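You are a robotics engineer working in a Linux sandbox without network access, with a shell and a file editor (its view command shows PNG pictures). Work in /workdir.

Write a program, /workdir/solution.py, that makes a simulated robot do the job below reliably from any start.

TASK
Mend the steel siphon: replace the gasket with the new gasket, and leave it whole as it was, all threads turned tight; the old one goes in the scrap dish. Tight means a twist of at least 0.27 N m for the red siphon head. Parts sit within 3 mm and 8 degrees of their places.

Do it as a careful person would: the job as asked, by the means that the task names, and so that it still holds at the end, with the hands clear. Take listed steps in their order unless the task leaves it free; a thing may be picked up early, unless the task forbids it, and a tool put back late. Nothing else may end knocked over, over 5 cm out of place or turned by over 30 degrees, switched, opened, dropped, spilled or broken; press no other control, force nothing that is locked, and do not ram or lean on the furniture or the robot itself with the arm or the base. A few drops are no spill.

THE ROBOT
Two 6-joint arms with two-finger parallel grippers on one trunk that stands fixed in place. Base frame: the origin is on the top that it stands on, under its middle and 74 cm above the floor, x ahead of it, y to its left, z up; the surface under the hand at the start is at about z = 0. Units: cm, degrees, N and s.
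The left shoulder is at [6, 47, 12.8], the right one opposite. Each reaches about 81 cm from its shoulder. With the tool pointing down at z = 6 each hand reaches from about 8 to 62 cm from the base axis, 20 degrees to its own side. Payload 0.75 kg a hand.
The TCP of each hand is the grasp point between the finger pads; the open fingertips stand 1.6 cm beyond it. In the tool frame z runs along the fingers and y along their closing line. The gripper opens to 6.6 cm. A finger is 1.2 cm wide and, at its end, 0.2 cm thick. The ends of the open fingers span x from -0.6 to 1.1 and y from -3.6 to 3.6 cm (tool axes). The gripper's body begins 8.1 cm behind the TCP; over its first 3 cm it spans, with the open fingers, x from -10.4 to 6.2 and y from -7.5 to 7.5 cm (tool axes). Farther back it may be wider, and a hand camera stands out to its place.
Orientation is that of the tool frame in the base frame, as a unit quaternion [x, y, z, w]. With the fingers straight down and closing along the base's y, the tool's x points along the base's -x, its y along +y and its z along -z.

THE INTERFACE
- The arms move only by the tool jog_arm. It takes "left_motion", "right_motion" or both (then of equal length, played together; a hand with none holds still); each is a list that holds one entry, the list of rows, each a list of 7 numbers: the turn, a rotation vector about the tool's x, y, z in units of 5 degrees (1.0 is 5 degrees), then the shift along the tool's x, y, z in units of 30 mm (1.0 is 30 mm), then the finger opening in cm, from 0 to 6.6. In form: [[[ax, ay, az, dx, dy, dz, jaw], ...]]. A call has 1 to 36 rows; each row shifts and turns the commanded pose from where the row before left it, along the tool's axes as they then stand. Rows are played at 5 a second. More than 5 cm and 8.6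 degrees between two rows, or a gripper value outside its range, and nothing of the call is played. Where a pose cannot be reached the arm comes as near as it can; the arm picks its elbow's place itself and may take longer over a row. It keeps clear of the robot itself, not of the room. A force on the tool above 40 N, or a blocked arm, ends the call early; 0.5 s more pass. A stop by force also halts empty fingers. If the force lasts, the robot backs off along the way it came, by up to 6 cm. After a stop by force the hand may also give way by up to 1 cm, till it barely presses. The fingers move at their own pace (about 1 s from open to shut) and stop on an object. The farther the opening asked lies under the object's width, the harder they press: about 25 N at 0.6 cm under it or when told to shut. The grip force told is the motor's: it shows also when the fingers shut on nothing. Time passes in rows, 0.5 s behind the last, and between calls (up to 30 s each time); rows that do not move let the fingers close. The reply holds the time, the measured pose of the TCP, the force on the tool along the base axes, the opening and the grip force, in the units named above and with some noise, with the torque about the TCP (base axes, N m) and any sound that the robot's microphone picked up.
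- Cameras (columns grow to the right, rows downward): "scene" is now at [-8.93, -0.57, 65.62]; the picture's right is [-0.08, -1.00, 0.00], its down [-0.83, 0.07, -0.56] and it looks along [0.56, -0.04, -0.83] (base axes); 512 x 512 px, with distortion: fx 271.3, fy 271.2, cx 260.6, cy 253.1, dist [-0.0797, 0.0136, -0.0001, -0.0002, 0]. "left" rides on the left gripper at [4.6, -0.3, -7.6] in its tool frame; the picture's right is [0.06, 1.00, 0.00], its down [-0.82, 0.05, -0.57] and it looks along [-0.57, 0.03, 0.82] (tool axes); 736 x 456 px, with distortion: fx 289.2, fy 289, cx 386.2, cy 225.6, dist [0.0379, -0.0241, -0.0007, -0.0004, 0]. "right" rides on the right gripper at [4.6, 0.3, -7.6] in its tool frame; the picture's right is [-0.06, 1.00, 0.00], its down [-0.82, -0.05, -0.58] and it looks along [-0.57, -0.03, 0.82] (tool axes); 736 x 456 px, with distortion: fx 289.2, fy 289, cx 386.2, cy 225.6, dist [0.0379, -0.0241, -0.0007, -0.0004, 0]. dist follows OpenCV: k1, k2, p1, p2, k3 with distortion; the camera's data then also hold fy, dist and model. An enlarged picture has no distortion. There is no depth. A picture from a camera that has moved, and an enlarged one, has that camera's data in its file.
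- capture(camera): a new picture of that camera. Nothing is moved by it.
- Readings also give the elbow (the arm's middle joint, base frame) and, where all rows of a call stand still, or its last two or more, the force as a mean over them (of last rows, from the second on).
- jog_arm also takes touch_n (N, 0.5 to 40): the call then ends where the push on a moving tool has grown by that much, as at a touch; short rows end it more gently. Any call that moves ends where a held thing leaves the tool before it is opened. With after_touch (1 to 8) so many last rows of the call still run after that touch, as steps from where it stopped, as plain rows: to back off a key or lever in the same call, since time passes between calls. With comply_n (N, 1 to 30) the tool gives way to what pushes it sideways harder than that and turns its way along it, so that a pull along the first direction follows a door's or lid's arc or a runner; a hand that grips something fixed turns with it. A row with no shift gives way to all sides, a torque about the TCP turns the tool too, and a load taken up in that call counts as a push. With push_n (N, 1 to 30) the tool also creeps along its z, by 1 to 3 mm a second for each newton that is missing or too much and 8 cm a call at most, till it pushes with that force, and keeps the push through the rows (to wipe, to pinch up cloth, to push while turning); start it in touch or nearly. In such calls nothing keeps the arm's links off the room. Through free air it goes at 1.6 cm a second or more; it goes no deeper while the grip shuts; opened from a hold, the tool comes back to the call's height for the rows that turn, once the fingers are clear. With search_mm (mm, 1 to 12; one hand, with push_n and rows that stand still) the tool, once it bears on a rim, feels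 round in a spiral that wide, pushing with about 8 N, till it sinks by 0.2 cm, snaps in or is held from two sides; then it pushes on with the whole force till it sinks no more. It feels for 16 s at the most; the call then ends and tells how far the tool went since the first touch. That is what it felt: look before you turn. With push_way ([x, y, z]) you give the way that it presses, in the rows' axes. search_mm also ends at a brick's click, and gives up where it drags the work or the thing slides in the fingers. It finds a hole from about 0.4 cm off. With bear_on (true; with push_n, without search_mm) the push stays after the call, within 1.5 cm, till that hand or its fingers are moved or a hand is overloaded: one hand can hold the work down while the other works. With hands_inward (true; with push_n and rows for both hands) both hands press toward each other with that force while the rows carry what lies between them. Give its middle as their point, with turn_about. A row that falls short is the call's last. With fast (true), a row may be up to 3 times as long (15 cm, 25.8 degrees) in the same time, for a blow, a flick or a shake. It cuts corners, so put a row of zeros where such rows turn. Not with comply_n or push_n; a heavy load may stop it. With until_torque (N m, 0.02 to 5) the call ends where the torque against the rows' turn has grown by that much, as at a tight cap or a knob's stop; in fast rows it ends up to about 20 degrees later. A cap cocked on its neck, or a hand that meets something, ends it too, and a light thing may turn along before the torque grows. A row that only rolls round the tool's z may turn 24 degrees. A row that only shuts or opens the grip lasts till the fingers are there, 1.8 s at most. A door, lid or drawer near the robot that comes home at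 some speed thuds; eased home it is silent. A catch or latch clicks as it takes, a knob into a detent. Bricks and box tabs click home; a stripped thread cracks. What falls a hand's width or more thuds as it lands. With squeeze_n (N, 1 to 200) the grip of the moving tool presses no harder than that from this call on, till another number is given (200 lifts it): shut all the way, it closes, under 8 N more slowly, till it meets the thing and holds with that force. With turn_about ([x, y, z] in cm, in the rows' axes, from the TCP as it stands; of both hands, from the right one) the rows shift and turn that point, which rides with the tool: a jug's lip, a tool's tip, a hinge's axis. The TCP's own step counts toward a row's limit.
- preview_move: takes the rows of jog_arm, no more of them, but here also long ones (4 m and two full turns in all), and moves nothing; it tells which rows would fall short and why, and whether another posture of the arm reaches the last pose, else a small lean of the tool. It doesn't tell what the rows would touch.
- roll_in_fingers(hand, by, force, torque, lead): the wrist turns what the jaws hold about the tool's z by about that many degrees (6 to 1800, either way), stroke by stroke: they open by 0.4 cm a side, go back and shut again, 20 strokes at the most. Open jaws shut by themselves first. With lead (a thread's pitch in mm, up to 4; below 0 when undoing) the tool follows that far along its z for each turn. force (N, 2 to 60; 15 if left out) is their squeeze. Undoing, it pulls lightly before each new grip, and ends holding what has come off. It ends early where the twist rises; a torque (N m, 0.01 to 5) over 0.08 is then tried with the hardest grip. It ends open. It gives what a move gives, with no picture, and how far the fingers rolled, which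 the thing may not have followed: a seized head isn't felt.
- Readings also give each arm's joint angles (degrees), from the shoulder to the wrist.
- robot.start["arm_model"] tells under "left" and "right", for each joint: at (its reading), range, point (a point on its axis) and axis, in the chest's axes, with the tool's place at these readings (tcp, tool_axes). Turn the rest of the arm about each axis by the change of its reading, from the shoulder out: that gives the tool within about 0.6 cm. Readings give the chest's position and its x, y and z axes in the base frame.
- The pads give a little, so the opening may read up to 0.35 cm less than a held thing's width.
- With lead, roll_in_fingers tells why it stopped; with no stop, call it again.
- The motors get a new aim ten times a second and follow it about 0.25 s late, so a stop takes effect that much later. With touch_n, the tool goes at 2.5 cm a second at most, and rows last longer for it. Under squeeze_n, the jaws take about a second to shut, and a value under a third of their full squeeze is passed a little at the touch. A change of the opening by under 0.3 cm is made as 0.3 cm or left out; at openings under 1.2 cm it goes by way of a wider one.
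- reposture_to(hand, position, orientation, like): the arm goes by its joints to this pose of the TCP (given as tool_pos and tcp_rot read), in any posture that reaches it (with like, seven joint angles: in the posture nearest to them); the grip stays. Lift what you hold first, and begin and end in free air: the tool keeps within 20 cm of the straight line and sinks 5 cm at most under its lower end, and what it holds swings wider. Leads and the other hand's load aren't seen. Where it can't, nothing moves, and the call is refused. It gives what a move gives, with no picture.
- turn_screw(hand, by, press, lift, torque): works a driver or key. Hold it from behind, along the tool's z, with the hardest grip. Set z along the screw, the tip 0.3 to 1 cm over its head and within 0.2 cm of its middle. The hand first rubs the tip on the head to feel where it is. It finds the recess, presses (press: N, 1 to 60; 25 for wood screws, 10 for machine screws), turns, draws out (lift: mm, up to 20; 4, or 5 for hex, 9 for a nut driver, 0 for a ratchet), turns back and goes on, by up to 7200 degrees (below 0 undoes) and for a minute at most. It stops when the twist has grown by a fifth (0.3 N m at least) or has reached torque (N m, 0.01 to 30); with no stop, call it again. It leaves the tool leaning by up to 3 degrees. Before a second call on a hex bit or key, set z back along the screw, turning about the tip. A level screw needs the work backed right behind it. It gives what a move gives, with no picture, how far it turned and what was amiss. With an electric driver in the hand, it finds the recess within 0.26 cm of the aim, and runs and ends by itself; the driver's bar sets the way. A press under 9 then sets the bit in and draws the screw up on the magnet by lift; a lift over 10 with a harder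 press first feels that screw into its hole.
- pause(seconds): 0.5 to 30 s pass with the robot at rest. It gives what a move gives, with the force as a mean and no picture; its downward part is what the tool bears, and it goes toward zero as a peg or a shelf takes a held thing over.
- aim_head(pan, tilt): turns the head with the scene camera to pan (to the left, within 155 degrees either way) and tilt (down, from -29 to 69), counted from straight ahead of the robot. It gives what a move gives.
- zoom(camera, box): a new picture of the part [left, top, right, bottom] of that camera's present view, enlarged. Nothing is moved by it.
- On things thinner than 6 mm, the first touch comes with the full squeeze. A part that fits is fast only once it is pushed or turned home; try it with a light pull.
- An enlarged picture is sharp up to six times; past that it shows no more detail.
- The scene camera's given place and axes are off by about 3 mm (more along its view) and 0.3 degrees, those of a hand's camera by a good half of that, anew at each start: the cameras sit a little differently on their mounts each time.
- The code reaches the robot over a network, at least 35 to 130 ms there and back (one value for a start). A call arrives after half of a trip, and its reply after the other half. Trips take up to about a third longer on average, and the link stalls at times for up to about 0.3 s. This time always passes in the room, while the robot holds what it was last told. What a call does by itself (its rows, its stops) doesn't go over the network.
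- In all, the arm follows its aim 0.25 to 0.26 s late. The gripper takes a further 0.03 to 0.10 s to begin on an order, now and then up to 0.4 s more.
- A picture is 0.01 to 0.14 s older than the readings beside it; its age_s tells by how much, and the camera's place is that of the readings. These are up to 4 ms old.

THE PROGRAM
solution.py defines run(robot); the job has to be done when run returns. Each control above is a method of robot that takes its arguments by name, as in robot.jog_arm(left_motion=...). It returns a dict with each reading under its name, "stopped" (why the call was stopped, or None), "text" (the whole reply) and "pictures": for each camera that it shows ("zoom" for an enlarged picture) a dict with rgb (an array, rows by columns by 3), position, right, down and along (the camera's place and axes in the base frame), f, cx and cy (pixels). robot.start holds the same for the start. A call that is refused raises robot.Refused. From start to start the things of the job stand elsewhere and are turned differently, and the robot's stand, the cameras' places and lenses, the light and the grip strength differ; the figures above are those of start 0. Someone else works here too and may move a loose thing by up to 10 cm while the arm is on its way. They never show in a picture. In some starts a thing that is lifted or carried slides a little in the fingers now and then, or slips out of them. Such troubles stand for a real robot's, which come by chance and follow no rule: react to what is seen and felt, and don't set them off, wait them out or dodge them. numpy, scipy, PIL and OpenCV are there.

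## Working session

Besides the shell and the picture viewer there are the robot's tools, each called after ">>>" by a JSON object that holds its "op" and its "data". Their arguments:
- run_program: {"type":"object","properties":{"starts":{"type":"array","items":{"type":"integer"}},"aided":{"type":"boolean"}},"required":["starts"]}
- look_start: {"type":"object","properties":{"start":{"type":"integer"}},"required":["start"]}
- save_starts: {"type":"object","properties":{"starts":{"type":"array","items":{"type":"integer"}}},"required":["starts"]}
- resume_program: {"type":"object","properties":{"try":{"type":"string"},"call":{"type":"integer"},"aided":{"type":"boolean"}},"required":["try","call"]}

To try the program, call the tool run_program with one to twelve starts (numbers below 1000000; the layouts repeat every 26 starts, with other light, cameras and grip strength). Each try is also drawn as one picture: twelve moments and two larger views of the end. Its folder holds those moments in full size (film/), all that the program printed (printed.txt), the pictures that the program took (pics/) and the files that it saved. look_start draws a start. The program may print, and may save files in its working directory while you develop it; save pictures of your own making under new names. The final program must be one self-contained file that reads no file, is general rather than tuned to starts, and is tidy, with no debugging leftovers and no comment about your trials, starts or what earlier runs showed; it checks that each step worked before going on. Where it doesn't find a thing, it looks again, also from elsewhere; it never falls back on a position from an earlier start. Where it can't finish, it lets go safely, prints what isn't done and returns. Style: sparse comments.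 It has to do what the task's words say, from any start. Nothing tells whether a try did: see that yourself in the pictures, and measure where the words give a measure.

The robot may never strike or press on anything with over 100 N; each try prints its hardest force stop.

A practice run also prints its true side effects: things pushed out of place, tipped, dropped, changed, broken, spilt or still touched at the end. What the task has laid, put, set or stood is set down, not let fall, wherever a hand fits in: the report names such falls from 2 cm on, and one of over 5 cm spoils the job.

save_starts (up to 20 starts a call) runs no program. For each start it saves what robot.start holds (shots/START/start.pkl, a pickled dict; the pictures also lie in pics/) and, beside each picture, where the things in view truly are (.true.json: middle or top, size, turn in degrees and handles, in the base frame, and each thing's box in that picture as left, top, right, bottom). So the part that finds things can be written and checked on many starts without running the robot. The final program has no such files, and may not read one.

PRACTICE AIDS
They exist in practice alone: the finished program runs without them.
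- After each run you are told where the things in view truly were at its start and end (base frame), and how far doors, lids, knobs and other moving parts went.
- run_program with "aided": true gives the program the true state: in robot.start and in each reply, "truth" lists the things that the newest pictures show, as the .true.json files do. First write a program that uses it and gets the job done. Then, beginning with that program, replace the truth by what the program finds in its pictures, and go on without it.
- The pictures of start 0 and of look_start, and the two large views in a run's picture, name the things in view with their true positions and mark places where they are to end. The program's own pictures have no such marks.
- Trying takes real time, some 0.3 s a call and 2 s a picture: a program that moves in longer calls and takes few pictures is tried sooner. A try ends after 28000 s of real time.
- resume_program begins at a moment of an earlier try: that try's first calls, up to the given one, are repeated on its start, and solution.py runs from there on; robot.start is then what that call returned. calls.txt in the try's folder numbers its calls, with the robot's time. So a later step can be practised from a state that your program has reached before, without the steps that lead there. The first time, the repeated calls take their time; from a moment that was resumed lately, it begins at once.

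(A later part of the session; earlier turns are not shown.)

```bash
cd /workdir && cat src/a_arm.py
```

```text
"""Replaces the gasket of a soda siphon.

The left hand unscrews the head and changes the gaskets while the right hand holds the dip tube with its valve and
spring. The motors' readings are some degrees off, so every grasp and fit is measured in pictures first.
"""
import cv2
import numpy as np
from scipy.spatial import ConvexHull
from scipy.spatial.transform import Rotation

UP = np.array([0.0, 0.0, 1.0])
FLAT = np.array([1.0, 1.0, 0.0])
EYE = np.eye(3)
OPEN = 6.6
STIFFNESS = np.array([0.75, 3.5, 3.0, 0.7, 0.65, 0.4])  # N m per degree of each joint


class Miss(Exception):
    """A step did not work."""


class Slipped(Miss):
    """A carried thing has left the fingers."""


def norm(v):
    return float(np.linalg.norm(v))


def unit(v):
    return np.asarray(v, float) / norm(v)


def wrap(angle, period=360):
    return (angle + period / 2) % period - period / 2


def turn(degrees):
    return cv2.Rodrigues(np.radians(np.asarray(degrees, float)))[0]


def turn_of(R):
    return np.degrees(Rotation.from_matrix(R).as_rotvec())


def heading(v):
    return float(np.degrees(np.arctan2(v[1], v[0])))


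def toward(azimuth):
    return turn(UP * azimuth)[:, 0]


def tool_axes(azimuth, pitch=90, roll=0):
    """Fingers toward `azimuth` and `pitch` below level; with no roll the camera is underneath or behind."""
    return turn(UP * azimuth) @ turn([0, 90 + pitch, 0]) @ turn(UP * roll)


class Chain:
    """The kinematics of an arm's six joints."""

    def __init__(self, model, chest):
        self.live = [i for i, axis in enumerate(model['axis']) if norm(axis) > 0.5]
        self.home, self.limits, points, axes = (np.array(model[k], float)[self.live] for k in ('at', 'range', 'point', 'axis'))
        self.points = points + chest
        self.axes = axes / np.linalg.norm(axes, axis=1, keepdims=True)
        self.tcp = np.array(model['tcp'], float) + chest
        self.R = Rotation.from_matrix(np.array(model['tool_axes'], float).T).as_matrix()
        self.shoulder = self.points[1]
        self.upper, self.fore = norm(self.points[2] - self.points[1]), norm(self.points[4] - self.points[2])
        self.hand = norm(self.tcp - self.points[4])

    def links(self, q):
        """The tool's pose, and a point and the direction of each joint's axis."""
        R, t, points, axes = EYE, np.zeros(3), [], []
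        for point, axis, angle in zip(self.points, self.axes, q - self.home):
            points.append(R @ point + t)
            axes.append(R @ axis)
            R = R @ turn(axis * angle)
            t = points[-1] - R @ point
        return R @ self.tcp + t, R @ self.R, np.array(points), np.array(axes)

    def pose(self, q):
        return self.links(q)[:2]

    def solve(self, p, R, q):
        q = np.array(q, float)
        for _ in range(60):
            at, axes_now, points, axes = self.links(q)
            error = np.r_[p - at, 20 * np.radians(turn_of(R @ axes_now.T))]
            if norm(error) < 0.005:
                break
            J = np.vstack([np.cross(axes, at - points).T, 20 * axes.T])
            step = np.degrees(np.linalg.solve(J.T @ J + 0.5 * np.eye(6), J.T @ error))
            q = np.clip(q + step * min(1.0, 20 / max(np.abs(step).max(), 1e-9)), *self.limits.T)
        return q

    def posture(self, p, R, wrist=(0, 70)):
        """Joint angles for a pose, with the forearm's roll and the wrist's bend near `wrist`; None if out of reach."""
        q = np.array([heading(p - self.shoulder) * np.sign(self.axes[0, 2]), 0, 100, *wrist, 0])
        _, axes_now, _, axes = self.links(q)
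        q[5] = np.clip(heading(axes_now.T @ R[:, 0]) * np.sign(axes[5] @ axes_now[:, 2]), -170, 170)
        q = self.solve(p, R, q)
        at, axes_now = self.pose(q)
        room = min((q - self.limits[:, 0]).min(), (self.limits[:, 1] - q).min())
        return q if norm(at - p) + norm(turn_of(R @ axes_now.T)) < 0.2 and room > 5 else None


class Link:
    """Calls the robot and keeps its newest readings."""

    def __init__(self, robot):
        self.robot, self.state = robot, dict(robot.start)

    def call(self, control, **arguments):
        try:
            reply = getattr(self.robot, control)(**arguments)
        except self.robot.Refused as refusal:
            raise Miss(f'{control} was refused: {refusal}') from refusal
        self.state.update(reply)
        return reply

    def picture(self, camera, box=None):
        if box is None:
            return View(self.call('capture', camera=camera)['pictures'][camera])
        return View(self.call('zoom', camera=camera, box=box)['pictures']['zoom'])


class Arm:
    """Moves one arm in true poses, making up for reading errors, sag and joint friction."""

    def __init__(self, link, side):
        self.link, self.side = link, side
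        self.chain = Chain(link.state['arm_model'][side], np.array(link.state['chest position'], float))
        self.offsets, self.load, self.way, self.trim = np.zeros((4, 6))
        self.jaw = OPEN
        self.held = None
        self.command = self.reading()
        self.aim = self.q
        self.camera = View(link.state['pictures'][side]).seen_from(*self.command)

    def told(self, name):
        return np.array(self.link.state[f'{self.side}_{name}'], float)

    def reading(self):
        return self.told('tool_pos'), Rotation.from_quat(self.told('tcp_rot')).as_matrix()

    @property
    def q(self):
        return self.chain.solve(*self.reading(), self.told('joint angles')[self.chain.live])

    @property
    def gap(self):
        return float(self.told('finger_gap'))

    @property
    def at(self):
        return self.pose(self.q)[0]

    @property
    def goal(self):
        return self.pose(self.aim)

    def pose(self, q):
        return self.chain.pose(q + self.offsets)

    def azimuth(self, p):
        return heading(p - self.chain.shoulder)

    def leaned(self, p, R):
        """R, leaning outward just enough for the arm to reach p."""
        chain = self.chain
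        axis = unit(np.cross(p - chain.shoulder, UP))
        for angle in np.arange(0, 45, 0.5):
            tilted = turn(axis * angle) @ R
            if norm(p - chain.hand * tilted[:, 2] - chain.shoulder) < chain.upper + chain.fore - 1.2:
                break
        return tilted

    def lead(self, q):
        """How far the command has to lie beyond q."""
        p, _, points, axes = self.chain.links(q)
        sag = np.zeros(6)
        sag[1:3] = 0.0205 * np.cross(0.75 * points[4] + 0.25 * p - points[1:3], UP) @ axes[1]
        sag[3:5] = 0.011 * axes[3:5] @ np.cross(p - points[4], UP)
        friction = np.array([0.2, 0.15 + 0.5 * abs(sag[1]), 0.4, 0.2, 0.07, 0.12])
        return sag + friction * self.way + self.trim + self.load

    def play(self, poses, **options):
        rows = []
        for p, R in poses:
            p0, R0 = self.command
            w = turn_of(R0.T @ R)
            n = int(max(norm(p - p0) / 4.5, norm(w) / 8.2)) + 1
            for k in range(n):
                shift = (p - p0) @ R0 @ turn(w * k / n)
                rows.append([*map(float, w / n / 5), *map(float, shift / n / 3), float(self.jaw)])
            self.command = p, R
        for k in range(0, len(rows), 36):
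            reply = self.link.call('jog_arm', **{f'{self.side}_motion': [rows[k:k + 36]]}, **options)
            trouble = reply['stopped'] or ('out of reach' in reply['text'] and 'it could not reach its aim')
            if trouble:
                self.aim, self.command = self.q, self.reading()
                self.load[:] = 0
            if self.held and self.gap < self.held.width - 1.2:
                name, self.held = self.held.name, None
                raise Slipped(f'the {name} slipped out of the {self.side} hand')
            if trouble:
                raise Miss(f'the {self.side} arm stopped: {trouble}')

    def follow(self, path, start=None):
        last, poses = self.aim if start is None else start, []
        for q in path:
            self.way = np.clip(self.way + (q - last) / 0.06, -1, 1)
            poses.append(self.chain.pose(q + self.lead(q)))
            last = q
        self.aim = last
        self.play(poses)

    @staticmethod
    def eased(seconds):
        u = np.linspace(0, 1, int(seconds * 6.25) + 2)[1:]
        return u - 0.25 * np.sin(2 * np.pi * u) / (2 * np.pi)

    def line(self, p, R=None, speed=10.0, rest=0):
        p0, R0 = self.goal
        w = np.zeros(3) if R is None else turn_of(R @ R0.T)
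        q, path = self.aim + self.offsets, []
        for s in self.eased(max(norm(p - p0) / speed, norm(w) / 35)):
            q = self.chain.solve(p0 + s * (p - p0), turn(s * w) @ R0, q)
            path.append(q - self.offsets)
        self.follow(path + path[-1:] * rest)

    def step(self, shift, speed=10.0, rest=0):
        self.line(self.goal[0] + shift, speed=speed, rest=rest)

    def swing(self, q, speed=35.0):
        """Goes by the joints to the readings q."""
        self.follow([self.aim + s * (q - self.aim) for s in self.eased(np.abs(q - self.aim).max() / speed)])

    def roll(self, degrees):
        """Turns the tool by its last joint, anticlockwise as seen from behind it."""
        _, R, _, axes = self.chain.links(self.aim)
        self.swing(self.aim - np.eye(6)[5] * degrees * np.sign(axes[5] @ R[:, 2]))

    def settle(self, tolerance=0.05):
        p, R = self.goal
        for _ in range(4):
            q = self.q
            at, axes = self.pose(q)
            if norm(p - at) < tolerance and norm(turn_of(R @ axes.T)) < 8 * tolerance:
                break
            error = self.aim - q
            short = (np.abs(self.way) > 0.9) & (error * self.way > 0)
            self.trim = np.clip(0.9 * self.trim + 0.3 * error * short, -1, 1)
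            self.follow([self.aim], start=q)

    def reposture(self, q):
        """Goes to the readings q in one move of the robot's own, which also sets its commanded pose anew."""
        self.way, self.trim, self.load = np.zeros((3, 6))
        p, R = self.chain.pose(q + self.lead(q))
        like = np.zeros(7)
        like[self.chain.live] = q
        self.link.call('reposture_to', hand=self.side, position=p.tolist(),
                       orientation=Rotation.from_matrix(R).as_quat().tolist(), like=like.tolist())
        self.command, self.aim = (p, R), q
        if np.abs(self.q - q).max() > 15:
            self.aim = self.q
            raise Miss(f'the {self.side} arm did not reach its posture')

    def grip(self, jaw, squeeze=200):
        self.jaw = jaw
        self.play([self.command] * 2, squeeze_n=squeeze)

    def release(self, jaw=OPEN):
        self.held = None
        self.grip(jaw)

    def press(self, newtons):
        """Leans on the joints so that the tool pushes down with that force where it stands."""
        p, _, points, axes = self.chain.links(self.aim)
        self.load = np.cross(axes, p - points) @ (-UP * newtons) / 100 / STIFFNESS
        self.follow([self.aim] * 2)

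    def lag(self):
        return self.at[2] - self.goal[0][2]

    def lower(self, most):
        """Sinks in small steps until the tool is held up; tells whether it was, within `most`."""
        for _ in range(int(most / 0.2) + 1):
            self.step(-0.2 * UP, speed=2)
            if self.lag() > 0.3:
                self.step(UP * (self.lag() - 0.1), speed=2)
                return True
        return False

    def look(self, box=None):
        """A picture of the hand's camera, placed in the tool's frame."""
        view = self.link.picture(self.side, box).moved(self.camera.p, self.camera.R)
        view.q, view.cover = self.q, (view.moved(view.p, view.R), fingers(self.gap, FINGER_BULK))
        return view

    def placed(self, view, change=0.0):
        return view.carried(*self.pose(view.q + change))

    def calibrate_camera(self):
        """Finds how the camera sits on its mount from where it sees the fingertips."""
        view = self.link.picture(self.side).seen_from(*self.reading())
        tips = fingers(self.gap, FINGER_TIP) + fingers(self.gap, FINGER_ROOT)
        x, share = fit(lambda x: [(view.shifted(x), tips)], [0.2] * 6, (24, 12, 6, 3))
        if share < 0.6:
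            raise Miss(f'the {self.side} camera does not show its fingertips clearly')
        self.camera = view.shifted(x)
```

```bash
cd /workdir && cat src/b_vis.py
```

```text
# Weights of red, green and blue that make each material bright; at a border the earlier material is sought.
TINTS = {'brass': (0.5, 2.0, -2.5), 'white': (0, 0, 2.0), 'red': (1.5, -1.5, 0), 'black': (-0.5, -0.5, -0.5),
         'wood': (2.5, 0, -2.5), 'grey': (-0.6, -0.6, -0.6), 'blue': (-1.5, 0, 1.5), 'light': (0.33, 0.34, 0.33)}


class View:
    """A picture with its camera; the rows of R are right, down and along."""

    def __init__(self, picture):
        self.rgb = np.asarray(picture['rgb'])[..., :3]
        self.p = np.array(picture['position'], float)
        self.R = Rotation.from_matrix(np.array([picture[k] for k in ('right', 'down', 'along')], float)).as_matrix()
        self.f = np.array([picture['f'], picture.get('fy', picture['f'])], float)
        self.c = np.array([picture['cx'], picture['cy']], float)
        self.dist = np.array(picture.get('dist', np.zeros(5)), float)
        self.size = np.array(self.rgb.shape[1::-1])
        self.smooth = cv2.GaussianBlur(self.rgb.astype(np.float32), (0, 0), 0.8)
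        few = self.smooth[::4, ::4].reshape(-1, 3)
        self.level = max(float(np.percentile(few.max(1), 85)), 40.0)
        self.table = np.median(few[few.max(1) > 0.7 * few.max(1).mean()], axis=0) + 1
        self.channels, self.cover, self.q = {}, None, None

    def moved(self, p, R):
        view = object.__new__(View)
        view.__dict__.update(self.__dict__, p=p, R=R)
        return view

    def shifted(self, x):
        return self.moved(self.p + x[:3], self.R @ turn(x[3:6]).T)

    def seen_from(self, p, R):
        return self.moved((self.p - p) @ R, self.R @ R)

    def carried(self, p, R):
        return self.moved(p + R @ self.p, self.R @ R.T)

    def project(self, points):
        c = (np.asarray(points, float) - self.p) @ self.R.T
        z = np.maximum(c[..., 2], 1e-3)
        x, y = c[..., 0] / z, c[..., 1] / z
        k1, k2, p1, p2, k3 = self.dist
        r2 = np.minimum(x * x + y * y, 3.0)
        g = 1 + r2 * (k1 + r2 * (k2 + r2 * k3))
        u = x * g + 2 * p1 * x * y + p2 * (r2 + 2 * x * x)
        v = y * g + p1 * (r2 + 2 * y * y) + 2 * p2 * x * y
        return np.stack([u, v], -1) * self.f + self.c

    def rays(self, uv):
        K = np.array([[self.f[0], 0, self.c[0]], [0, self.f[1], self.c[1]], [0, 0, 1]])
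        flat = cv2.undistortPoints(np.asarray(uv, float).reshape(-1, 1, 2), K, self.dist).reshape(-1, 2)
        d = np.column_stack([flat, np.ones(len(flat))]) @ self.R
        return d / np.linalg.norm(d, axis=1, keepdims=True)

    def box(self, point, radius):
        """The part of the picture to enlarge for a look at what lies within `radius` of a point."""
        half = self.size * np.clip(radius * self.f[1] / norm(point - self.p) / self.size[1], 1 / 12, 0.5)
        middle = np.clip(self.project(point), half, self.size - half)
        return [int(round(c)) for c in (*(middle - half), *(middle + half))]

    def channel(self, stuff):
        if stuff not in self.channels:
            self.channels[stuff] = self.smooth @ np.array(TINTS[stuff], np.float32) / self.level
        return self.channels[stuff]

    def sample(self, stuff, uv):
        flat = np.asarray(uv, np.float32).reshape(-1, uv.shape[-2], 2)
        values = cv2.remap(self.channel(stuff), flat[..., 0], flat[..., 1], cv2.INTER_LINEAR, borderMode=cv2.BORDER_REPLICATE)
        return values.reshape(uv.shape[:-1])

    def shows(self, uv):
        """Which pixels lie in the picture and are not covered by the camera's own fingers."""
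        inside = np.all((uv >= 3) & (uv <= self.size - 4), axis=-1)
        if self.cover and inside.any():
            inside[inside] = stuff_at(*self.cover, uv[inside])[0] == ''
        return inside

    def mask(self, stuff):
        r, g, b = np.moveaxis(self.smooth / self.table, 2, 0)
        return {'red': (g < 0.52 * r) & (r > 0.2),
                'blue': (b > 1.9 * r) & (b > 0.25),
                'wood': (b < 0.78 * r) & (g > 0.6 * r) & (g < 0.93 * r) & (r > 0.35),
                'grey': (g > 0.25) & (g < 0.72) & (abs(r - g) < 0.15 * g) & (b > 0.9 * g) & (b < 1.4 * g)}[stuff]

    def blobs(self, stuff, height, least, most):
        """The middles of the patches of a colour whose area (in square cm) fits a thing at that height."""
        mask = cv2.morphologyEx(self.mask(stuff).astype(np.uint8), cv2.MORPH_OPEN, np.ones((3, 3), np.uint8))
        _, _, stats, middles = cv2.connectedComponentsWithStats(mask)
        found = []
        for pixels, d in zip(stats[1:, 4], self.rays(middles)[1:]):
            far = (height - self.p[2]) / min(d[2], -1e-6)
            if 0 < far < 130 and least < pixels * (d @ self.R[2]) ** 3 * far ** 2 / self.f.prod() < most:
                found.append(self.p + far * d)
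        return found


class Lathe:
    """A turned shape: (radius, height, material of the piece that starts there), bottom to top."""

    def __init__(self, *profile):
        self.rz = np.array([p[:2] for p in profile], float)
        self.stuff = [p[2] for p in profile[:-1]]
        self.middle = UP * self.rz[:, 1].mean()

    def points(self, s):
        i = s[:, 0].astype(int)
        r, z = (self.rz[i] + s[:, 1:2] * (self.rz[i + 1] - self.rz[i])).T
        return np.column_stack([r * np.cos(s[:, 2]), r * np.sin(s[:, 2]), z])

    def borders(self, eye, step):
        """Places (piece, fraction, angle) on rims and flanks, and a neighbour of each along its line."""
        places, beside = [], []
        distance, bearing = max(np.hypot(*eye[:2]), 1e-6), np.arctan2(eye[1], eye[0])
        for i, ((r0, z0), (r1, z1)) in enumerate(zip(self.rz, self.rz[1:])):
            if r0 > 0:
                a = np.linspace(0, 2 * np.pi, int(np.clip(2 * np.pi * r0 / step, 16, 90)), endpoint=False)
                places.append(np.column_stack([0 * a + i, 0 * a, a]))
                beside.append(places[-1] + [0, 0, 0.01])
            cosine = (r0 - (r1 - r0) / (z1 - z0) * (z0 - eye[2])) / distance if z1 != z0 else 1
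            if abs(cosine) < 1:
                n = int(np.clip(np.hypot(r1 - r0, z1 - z0) / step, 1, 40))
                t = (np.arange(n) + 0.5) / n
                for side in (-1, 1):
                    places.append(np.column_stack([0 * t + i, t, 0 * t + bearing + side * np.arccos(cosine)]))
                    beside.append(places[-1] + [0, 0.01, 0])
        return np.vstack(places), np.vstack(beside)

    def cast(self, o, d):
        """The distance to the first hit of each ray, and the piece that it hits."""
        best, piece = np.full(len(d), np.inf), np.zeros(len(d), int)
        with np.errstate(all='ignore'):
            for i, ((r0, z0), (r1, z1)) in enumerate(zip(self.rz, self.rz[1:])):
                if z1 == z0:
                    t = (z0 - o[2]) / d[:, 2]
                    r = np.hypot(o[0] + t * d[:, 0], o[1] + t * d[:, 1])
                    hits = [(t, (r - r0) * (r - r1) <= 0)]
                else:
                    k = (r1 - r0) / (z1 - z0)
                    r = r0 + k * (o[2] - z0)
                    a = d[:, 0] ** 2 + d[:, 1] ** 2 - (k * d[:, 2]) ** 2
                    b = d[:, :2] @ o[:2] - k * r * d[:, 2]
                    root = np.sqrt(b * b - a * (o[:2] @ o[:2] - r * r))
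                    hits = [(t, (o[2] + t * d[:, 2] - z0) * (o[2] + t * d[:, 2] - z1) <= 0)
                            for t in ((-b - root) / a, (-b + root) / a)]
                for t, within in hits:
                    nearer = within & (t > 0) & (t < best)
                    best[nearer], piece[nearer] = t[nearer], i
        return best, piece


class Hull:
    """A convex shape of one material around the corners of some blocks (xs, ys, zs)."""

    def __init__(self, stuff, *blocks):
        self.corners = np.array([(x, y, z) for xs, ys, zs in blocks for x in xs for y in ys for z in zs], float)
        self.stuff, self.hull, self.middle = [stuff], ConvexHull(self.corners), self.corners.mean(0)

    def points(self, s):
        a, b = self.corners[s[:, 0].astype(int)], self.corners[s[:, 2].astype(int)]
        return a + s[:, 1:2] * (b - a)

    def borders(self, eye, step):
        """Places (corner, fraction, corner) on the silhouette, and a neighbour of each along its line."""
        facing = self.hull.equations @ np.append(eye, 1) > 0
        places = []
        for i, k in zip(*np.nonzero(facing[:, None] & ~facing[self.hull.neighbors])):
            a, b = np.delete(self.hull.simplices[i], k)
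            n = int(np.clip(norm(self.corners[a] - self.corners[b]) / step, 1, 20))
            places += [(a, t, b) for t in (np.arange(n) + 0.5) / n]
        places = np.array(places).reshape(-1, 3)
        return places, places + [0, 0.01, 0]

    def cast(self, o, d):
        slope = d @ self.hull.equations[:, :3].T
        with np.errstate(all='ignore'):
            t = -(self.hull.equations @ np.append(o, 1)) / slope
        near, far = np.where(slope < 0, t, -np.inf).max(1), np.where(slope >= 0, t, np.inf).min(1)
        return np.where((near > 0) & (near <= far), near, np.inf), np.zeros(len(d), int)


def stuff_at(view, bodies, uv):
    """The material that each pixel should show, and how far off it is. A body is (shape, place, axes)."""
    d = view.rays(uv)
    stuff, best = np.full(len(d), '', object), np.full(len(d), np.inf)
    for shape, p, axes in bodies:
        back = np.linalg.inv(axes)
        t, piece = shape.cast(back @ (view.p - p), d @ back.T)
        nearer = t < best
        stuff[nearer], best[nearer] = np.array(shape.stuff, object)[piece[nearer]], t[nearer]
    return stuff, best


class Outline:
    """The borders between materials that a view should show of some bodies, and where it does show them."""

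    def __init__(self, view, bodies):
        found = []
        for k, (shape, p, axes) in enumerate(bodies):
            eye = np.linalg.solve(axes, view.p - p)
            places, beside = shape.borders(eye, 7 * norm(eye - shape.middle) / view.f[0])
            local = shape.points(places)
            world = local @ axes.T + p
            uv = view.project(world)
            keep = view.shows(uv) & ((world - view.p) @ view.R[2] > 1)
            if not keep.any():
                continue
            local, world, uv = local[keep], world[keep], uv[keep]
            n = (view.project(shape.points(beside[keep]) @ axes.T + p) - uv)[:, ::-1] * [1, -1]
            n /= np.linalg.norm(n, axis=1, keepdims=True) + 1e-12
            (a, far_a), (b, far_b) = stuff_at(view, bodies, uv - 0.25 * n), stuff_at(view, bodies, uv + 0.25 * n)
            in_front = np.minimum(far_a, far_b) > np.linalg.norm(world - view.p, axis=1) - 0.6
            for i in np.nonzero((a != b) & (a != 'vague') & (b != 'vague') & in_front)[0]:
                stuff = next((s for s in TINTS if s in (a[i], b[i])), None)
                if stuff:
                    found.append((k, local[i], uv[i], n[i] if a[i] == stuff else -n[i], stuff, '' in (a[i], b[i])))
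        self.view, self.wanted = view, len(found)
        columns = zip(*found) if found else [(), np.zeros((0, 3)), np.zeros((0, 2)), np.zeros((0, 2)), (), ()]
        self.body, self.local, self.uv, self.normal, self.stuff, self.outer = map(np.array, columns)

    def keep(self, which):
        for name in ('body', 'local', 'uv', 'normal', 'stuff', 'outer'):
            setattr(self, name, getattr(self, name)[which])
        return self

    def brightness(self, uv):
        """Samples each border's own channel at its row of pixels."""
        values = np.zeros(uv.shape[:2])
        for stuff in set(self.stuff):
            values[self.stuff == stuff] = self.view.sample(stuff, uv[self.stuff == stuff])
        return values

    def best_shift(self, reach):
        """The shift in the picture that lays the whole outline on the strongest edges."""
        step = max(reach / 20, 1.0)
        shifts = np.mgrid[-20:21, -20:21].reshape(2, -1).T * step
        uv, across = self.uv[:, None] + shifts, (1.5 + step) * self.normal[:, None]
        drop = np.clip(self.brightness(uv - across) - self.brightness(uv + across), -0.1, 0.3).sum(0)
        return shifts[np.argmax(drop * (1 - 0.15 * (shifts ** 2).sum(1) / (20 * step) ** 2))]

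    def seek(self, reach):
        """Moves each border to the nearest strong edge across it, and drops those that have none."""
        if not self.wanted:
            return self
        t = np.arange(-reach - 2, reach + 2.01, 0.5)
        lines = self.uv[:, None] + t[:, None] * self.normal[:, None]
        along = self.normal[:, None, ::-1] * [1, -1]
        level = sum(self.brightness(lines + k * along) for k in (-1.5, 0, 1.5)) / 3
        drop, t = level[:, :-4] - level[:, 4:], t[3:-3]
        peak = (drop[:, 1:-1] >= drop[:, :-2]) & (drop[:, 1:-1] >= drop[:, 2:])
        j = np.argmax(np.where(peak, np.minimum(drop[:, 1:-1], 0.3), 0) * np.exp(-0.5 * (t / reach) ** 2), axis=1)
        i = np.arange(len(j))
        before, top, after = drop[i, j], drop[i, j + 1], drop[i, j + 2]
        fine = 0.25 * np.clip((before - after) / np.minimum(before - 2 * top + after, -1e-6), -1, 1)
        self.uv = self.uv + self.normal * (t[j] + fine)[:, None]
        behind_robot = self.outer & (self.stuff != 'black') & (self.view.sample('light', self.uv + 2.5 * self.normal) < 0.25)
        self.wanted -= int(behind_robot.sum())
        return self.keep((top > 0.06) & peak[i, j] & ~behind_robot & self.view.shows(self.uv))

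    def world(self, bodies):
        points = np.zeros_like(self.local)
        for k, (_, p, axes) in enumerate(bodies):
            points[self.body == k] = self.local[self.body == k] @ axes.T + p
        return points

    def errors(self, view, bodies):
        return ((view.project(self.world(bodies)) - self.uv) * self.normal).sum(1)


def likeliest(errors, x, spread, scale, rounds=4):
    """Robust least squares; `spread` is how far each number is expected to lie from zero."""
    free = np.nonzero(spread)[0]
    x = x.copy()
    for _ in range(rounds):
        r = errors(x)
        J = np.column_stack([(errors(x + d) - r) / 1e-3 for d in 1e-3 * np.diag(spread)[free]])
        w = 0.3 / (scale ** 2 + r ** 2)
        x[free] -= spread[free] * np.linalg.solve(J.T @ (w[:, None] * J) + np.eye(len(free)), J.T @ (w * r) + x[free] / spread[free])
    return x


def rough_fit(model, spread, groups, reach):
    """A first x, from sliding each group of bodies over each picture by up to `reach` cm."""
    x, marks = np.zeros(len(spread)), []
    for k, (view, bodies) in enumerate(model(x)):
        for group in groups:
            outline = Outline(view, bodies)
            if len(outline.keep(np.isin(outline.body, group)).uv) > 12:
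                middle = outline.world(bodies).mean(0)
                shift = outline.best_shift(reach * view.f[0] / norm(middle - view.p))
                marks.append((k, outline, view.project(middle) + shift))

    def errors(x):
        scenes = model(x)
        return np.concatenate([scenes[k][0].project(o.world(scenes[k][1]).mean(0)) - uv for k, o, uv in marks])

    return likeliest(errors, x, np.asarray(spread, float), 2.0, rounds=8) if marks else x


def fit(model, spread, reaches=(12, 8, 5, 3), x=None):
    """Fits x so that the outlines of model(x) = [(view, bodies), ...] lie on the pictures' edges.

    Gives x and the share of the outlines that agrees.
    """
    spread = np.asarray(spread, float)
    x = np.zeros(len(spread)) if x is None else x
    outlines = []

    def errors(x):
        return np.concatenate([o.errors(*scene) for o, scene in zip(outlines, model(x))])

    for reach in reaches:
        outlines = [Outline(*scene).seek(reach) for scene in model(x)]
        if sum(len(o.uv) for o in outlines) < 8:
            return x, 0.0
        x = likeliest(errors, x, spread, max(0.5, reach / 6))
    return x, float((np.abs(errors(x)) < 1.5).sum() / sum(o.wanted for o in outlines))
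```

```bash
cd /workdir && cat dev/harness.py dev/tools.py build.sh last.sh mont.py; cat dev/shapes.py
```

```text
import pickle as _pickle
_run = run


class _Dev:
    def __init__(self, robot):
        self.robot, self.Refused, self.log, self.old = robot, robot.Refused, [], []
        self.start = robot.start
        if RESUME:
            self.start, old = _pickle.load(open(f'/workdir/runs/{RESUME[0]}/log.pkl', 'rb'))
            self.old = old[:RESUME[1]]

    def __getattr__(self, name):
        def call(**kw):
            n = len(self.log)
            if n < len(self.old):
                assert self.old[n][0] == name, (n, self.old[n][0], name)
                r = self.old[n][2]
                if n == len(self.old) - 1:
                    print('---- live from here')
            else:
                try:
                    r = getattr(self.robot, name)(**kw)
                except self.Refused as e:
                    r = e.args[0]
            self.log.append((name, kw, r))
            if isinstance(r, str):
                raise self.Refused(r)
            return r
        return call


def run(robot):
    d = _Dev(robot)
    try:
        _run(d)
    finally:
        _pickle.dump((d.start, d.log), open('log.pkl', 'wb'))
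import json,pickle,glob,sys
exec(open('/workdir/dev/base.py').read()); exec(open('/workdir/dev/vis.py').read())
from PIL import Image
np.set_printoptions(precision=3,suppress=True,linewidth=200)
def load(f):
    f=f.rsplit('.',1)[0] if f.endswith(('.png','.json')) else f
    d=json.load(open(f+'.json')); d['rgb']=np.array(Image.open(f+'.png').convert('RGB')); return View(d)
def circ(c,r,n=90):
    a=np.linspace(0,2*np.pi,n,endpoint=False); return np.asarray(c)+r*np.column_stack([np.cos(a),np.sin(a),0*a])
def overlay(v,pts,out,s=2,box=None,col=(0,255,0)):
    im=cv2.resize(v.rgb,None,fx=s,fy=s,interpolation=cv2.INTER_CUBIC)
    for P in pts:
        uv=v.project(P) if P.shape[-1]==3 else P
        for u in (uv+0.5)*s-0.5:
            if 0<=u[0]<im.shape[1]-1 and 0<=u[1]<im.shape[0]-1: im[int(round(u[1])),int(round(u[0]))]=col
    if box: im=im[box[1]*s:box[3]*s,box[0]*s:box[2]*s]
    if out: Image.fromarray(im).save(out)
    return im
def plot(panels,out,cols=3,W=420,H=260):
    rows=(len(panels)+cols-1)//cols
    M=np.full((rows*H,cols*W,3),255,np.uint8)
    C=[(200,0,0),(0,130,0),(0,0,220),(200,120,0),(150,0,150),(0,150,150),(0,0,0),(120,120,120)]
    for k,(title,series) in enumerate(panels):
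        x0,y0=(k%cols)*W,(k//cols)*H
        X=np.concatenate([s[0] for s in series]);Y=np.concatenate([s[1] for s in series])
        xa,xb,ya,yb=X.min(),X.max()+1e-9,Y.min(),Y.max()+1e-9
        f=lambda x,y:(int(x0+45+(x-xa)/(xb-xa)*(W-55)),int(y0+H-20-(y-ya)/(yb-ya)*(H-40)))
        if ya<0<yb: cv2.line(M,f(xa,0),f(xb,0),(200,200,200))
        for j,s in enumerate(series):
            P=[f(x,y) for x,y in zip(s[0],s[1])]
            if len(s)<3:
                for a,b in zip(P,P[1:]): cv2.line(M,a,b,C[j%8])
            for a in P: cv2.circle(M,a,2,C[j%8],-1)
        for t,pos in [(title,(x0+50,y0+12)),(f'{yb:.2f}',(x0,y0+25)),(f'{ya:.2f}',(x0,y0+H-20)),(f'{xa:.2f}',(x0+45,y0+H-5)),(f'{xb:.2f}',(x0+W-50,y0+H-5))]:
            cv2.putText(M,t,pos,0,0.4,(0,0,0))
    Image.fromarray(M).save(out)
def draw(v,bodies,s=2,reach=None,box=None):
    o=outline(v,bodies)
    im=cv2.resize(v.rgb,None,fx=s,fy=s,interpolation=cv2.INTER_CUBIC)
    for f in o:
        u=(f[2]+0.5)*s-0.5; cv2.circle(im,(int(round(u[0])),int(round(u[1]))),1,(0,255,0),-1)
    if reach:
        e=find_edges(v,bodies,reach)
        for u in (e['at']+0.5)*s-0.5: cv2.circle(im,(int(round(u[0])),int(round(u[1]))),1,(255,0,255),-1)
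    if box: im=im[int(box[1]*s):int(box[3]*s),int(box[0]*s):int(box[2]*s)]
    return im
def grid(ims,out,cols=2):
    W=max(i.shape[1] for i in ims);H=max(i.shape[0] for i in ims)
    M=np.zeros((H*((len(ims)+cols-1)//cols),W*cols,3),np.uint8)
    for j,i in enumerate(ims): M[H*(j//cols):H*(j//cols)+i.shape[0],W*(j%cols):W*(j%cols)+i.shape[1]]=i
    Image.fromarray(M).save(out)
I3=np.eye(3)
cd /workdir/dev; cat $1 > ../solution.py
if [ -n "$2" ]; then echo "RESUME=('$2',$3)" >> ../solution.py; else echo "RESUME=None" >> ../solution.py; fi
cat harness.py >> ../solution.py; python3 -m py_compile ../solution.py
d=$(ls -d /workdir/runs/* | tail -1); echo $d; cut -c1-${1:-200} $d/printed.txt | sed 's/red siphon //g;s/steel siphon //g'
import sys
from PIL import Image, ImageDraw
out,cols,W=sys.argv[1],int(sys.argv[2]),int(sys.argv[3]); H=int(W*0.62)
fs=sys.argv[4:]
M=Image.new('RGB',(cols*W,H*((len(fs)+cols-1)//cols)))
for i,f in enumerate(fs):
    im=Image.open(f).convert('RGB'); s=min(W/im.width,H/im.height); im=im.resize((int(im.width*s),int(im.height*s)),Image.LANCZOS)
    ImageDraw.Draw(im).text((2,2),f.split('/')[-1],fill=(255,255,0)); M.paste(im,(W*(i%cols),H*(i//cols)))
M.save(out)


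def block(xs, ys, zs):
    return [(x, y, z) for x in xs for y in ys for z in zs]


HEAD = Lathe((2.1, 0, 'under'), (2.6, 0, 'red'), (2.6, 3.0, 'red'), (1.8, 4.4, 'red'), (1.8, 7.0, 'red'), (1.4, 7.4, 'red'), (0, 7.4))
LEVER = Hull(block([0], [-0.7, 0.7], [7.2, 7.6]) + block([6], [-0.7, 0.7], [6.0, 6.4]), 'black')
SPOUT = Hull(block([-1.5, -5], [-0.5, 0.5], [4.5, 5.5]) + block([-7], [-0.5, 0.5], [3, 4]), 'steel')
BOTTLE = Lathe((0, 0, 'black'), (5.5, 0, 'black'), (5.5, 1.33, 'black'), (5.22, 1.5, 'steel'), (5.22, 12.3, 'steel'), (4.9, 13.6, 'steel'),
               (4.0, 14.8, 'steel'), (2.6, 16.0, 'steel'), (1.85, 16.6, 'steel'), (1.85, 18.5, 'steel'), (1.3, 18.5, 'black'), (1.3, 16, 'black'), (0, 16))
GASKET = Lathe((0, 0, 'red'), (1.08, 0, 'red'), (1.08, 0.7, 'red'), (1.85, 0.7, 'red'), (1.85, 1.6, 'red'), (0, 1.6))
OLD = Lathe((0, 0, 'grey'), (1.08, 0, 'grey'), (1.08, 0.7, 'grey'), (1.85, 0.7, 'grey'), (1.85, 1.6, 'grey'), (0, 1.6))
TUBE = Lathe((0, -15, 'white'), (0.45, -15, 'white'), (0.45, 0, 'white'), (1.8, 0, 'white'), (1.8, 0.9, 'white'), (1.05, 0.9, 'brass'), (1.05, 2.2, 'brass'), (0.5, 2.2, 'coil'),(0.75, 2.21, 'coil'), (0.75, 4.4, 'coil'), (0, 4.4))
I3 = np.eye(3)
```

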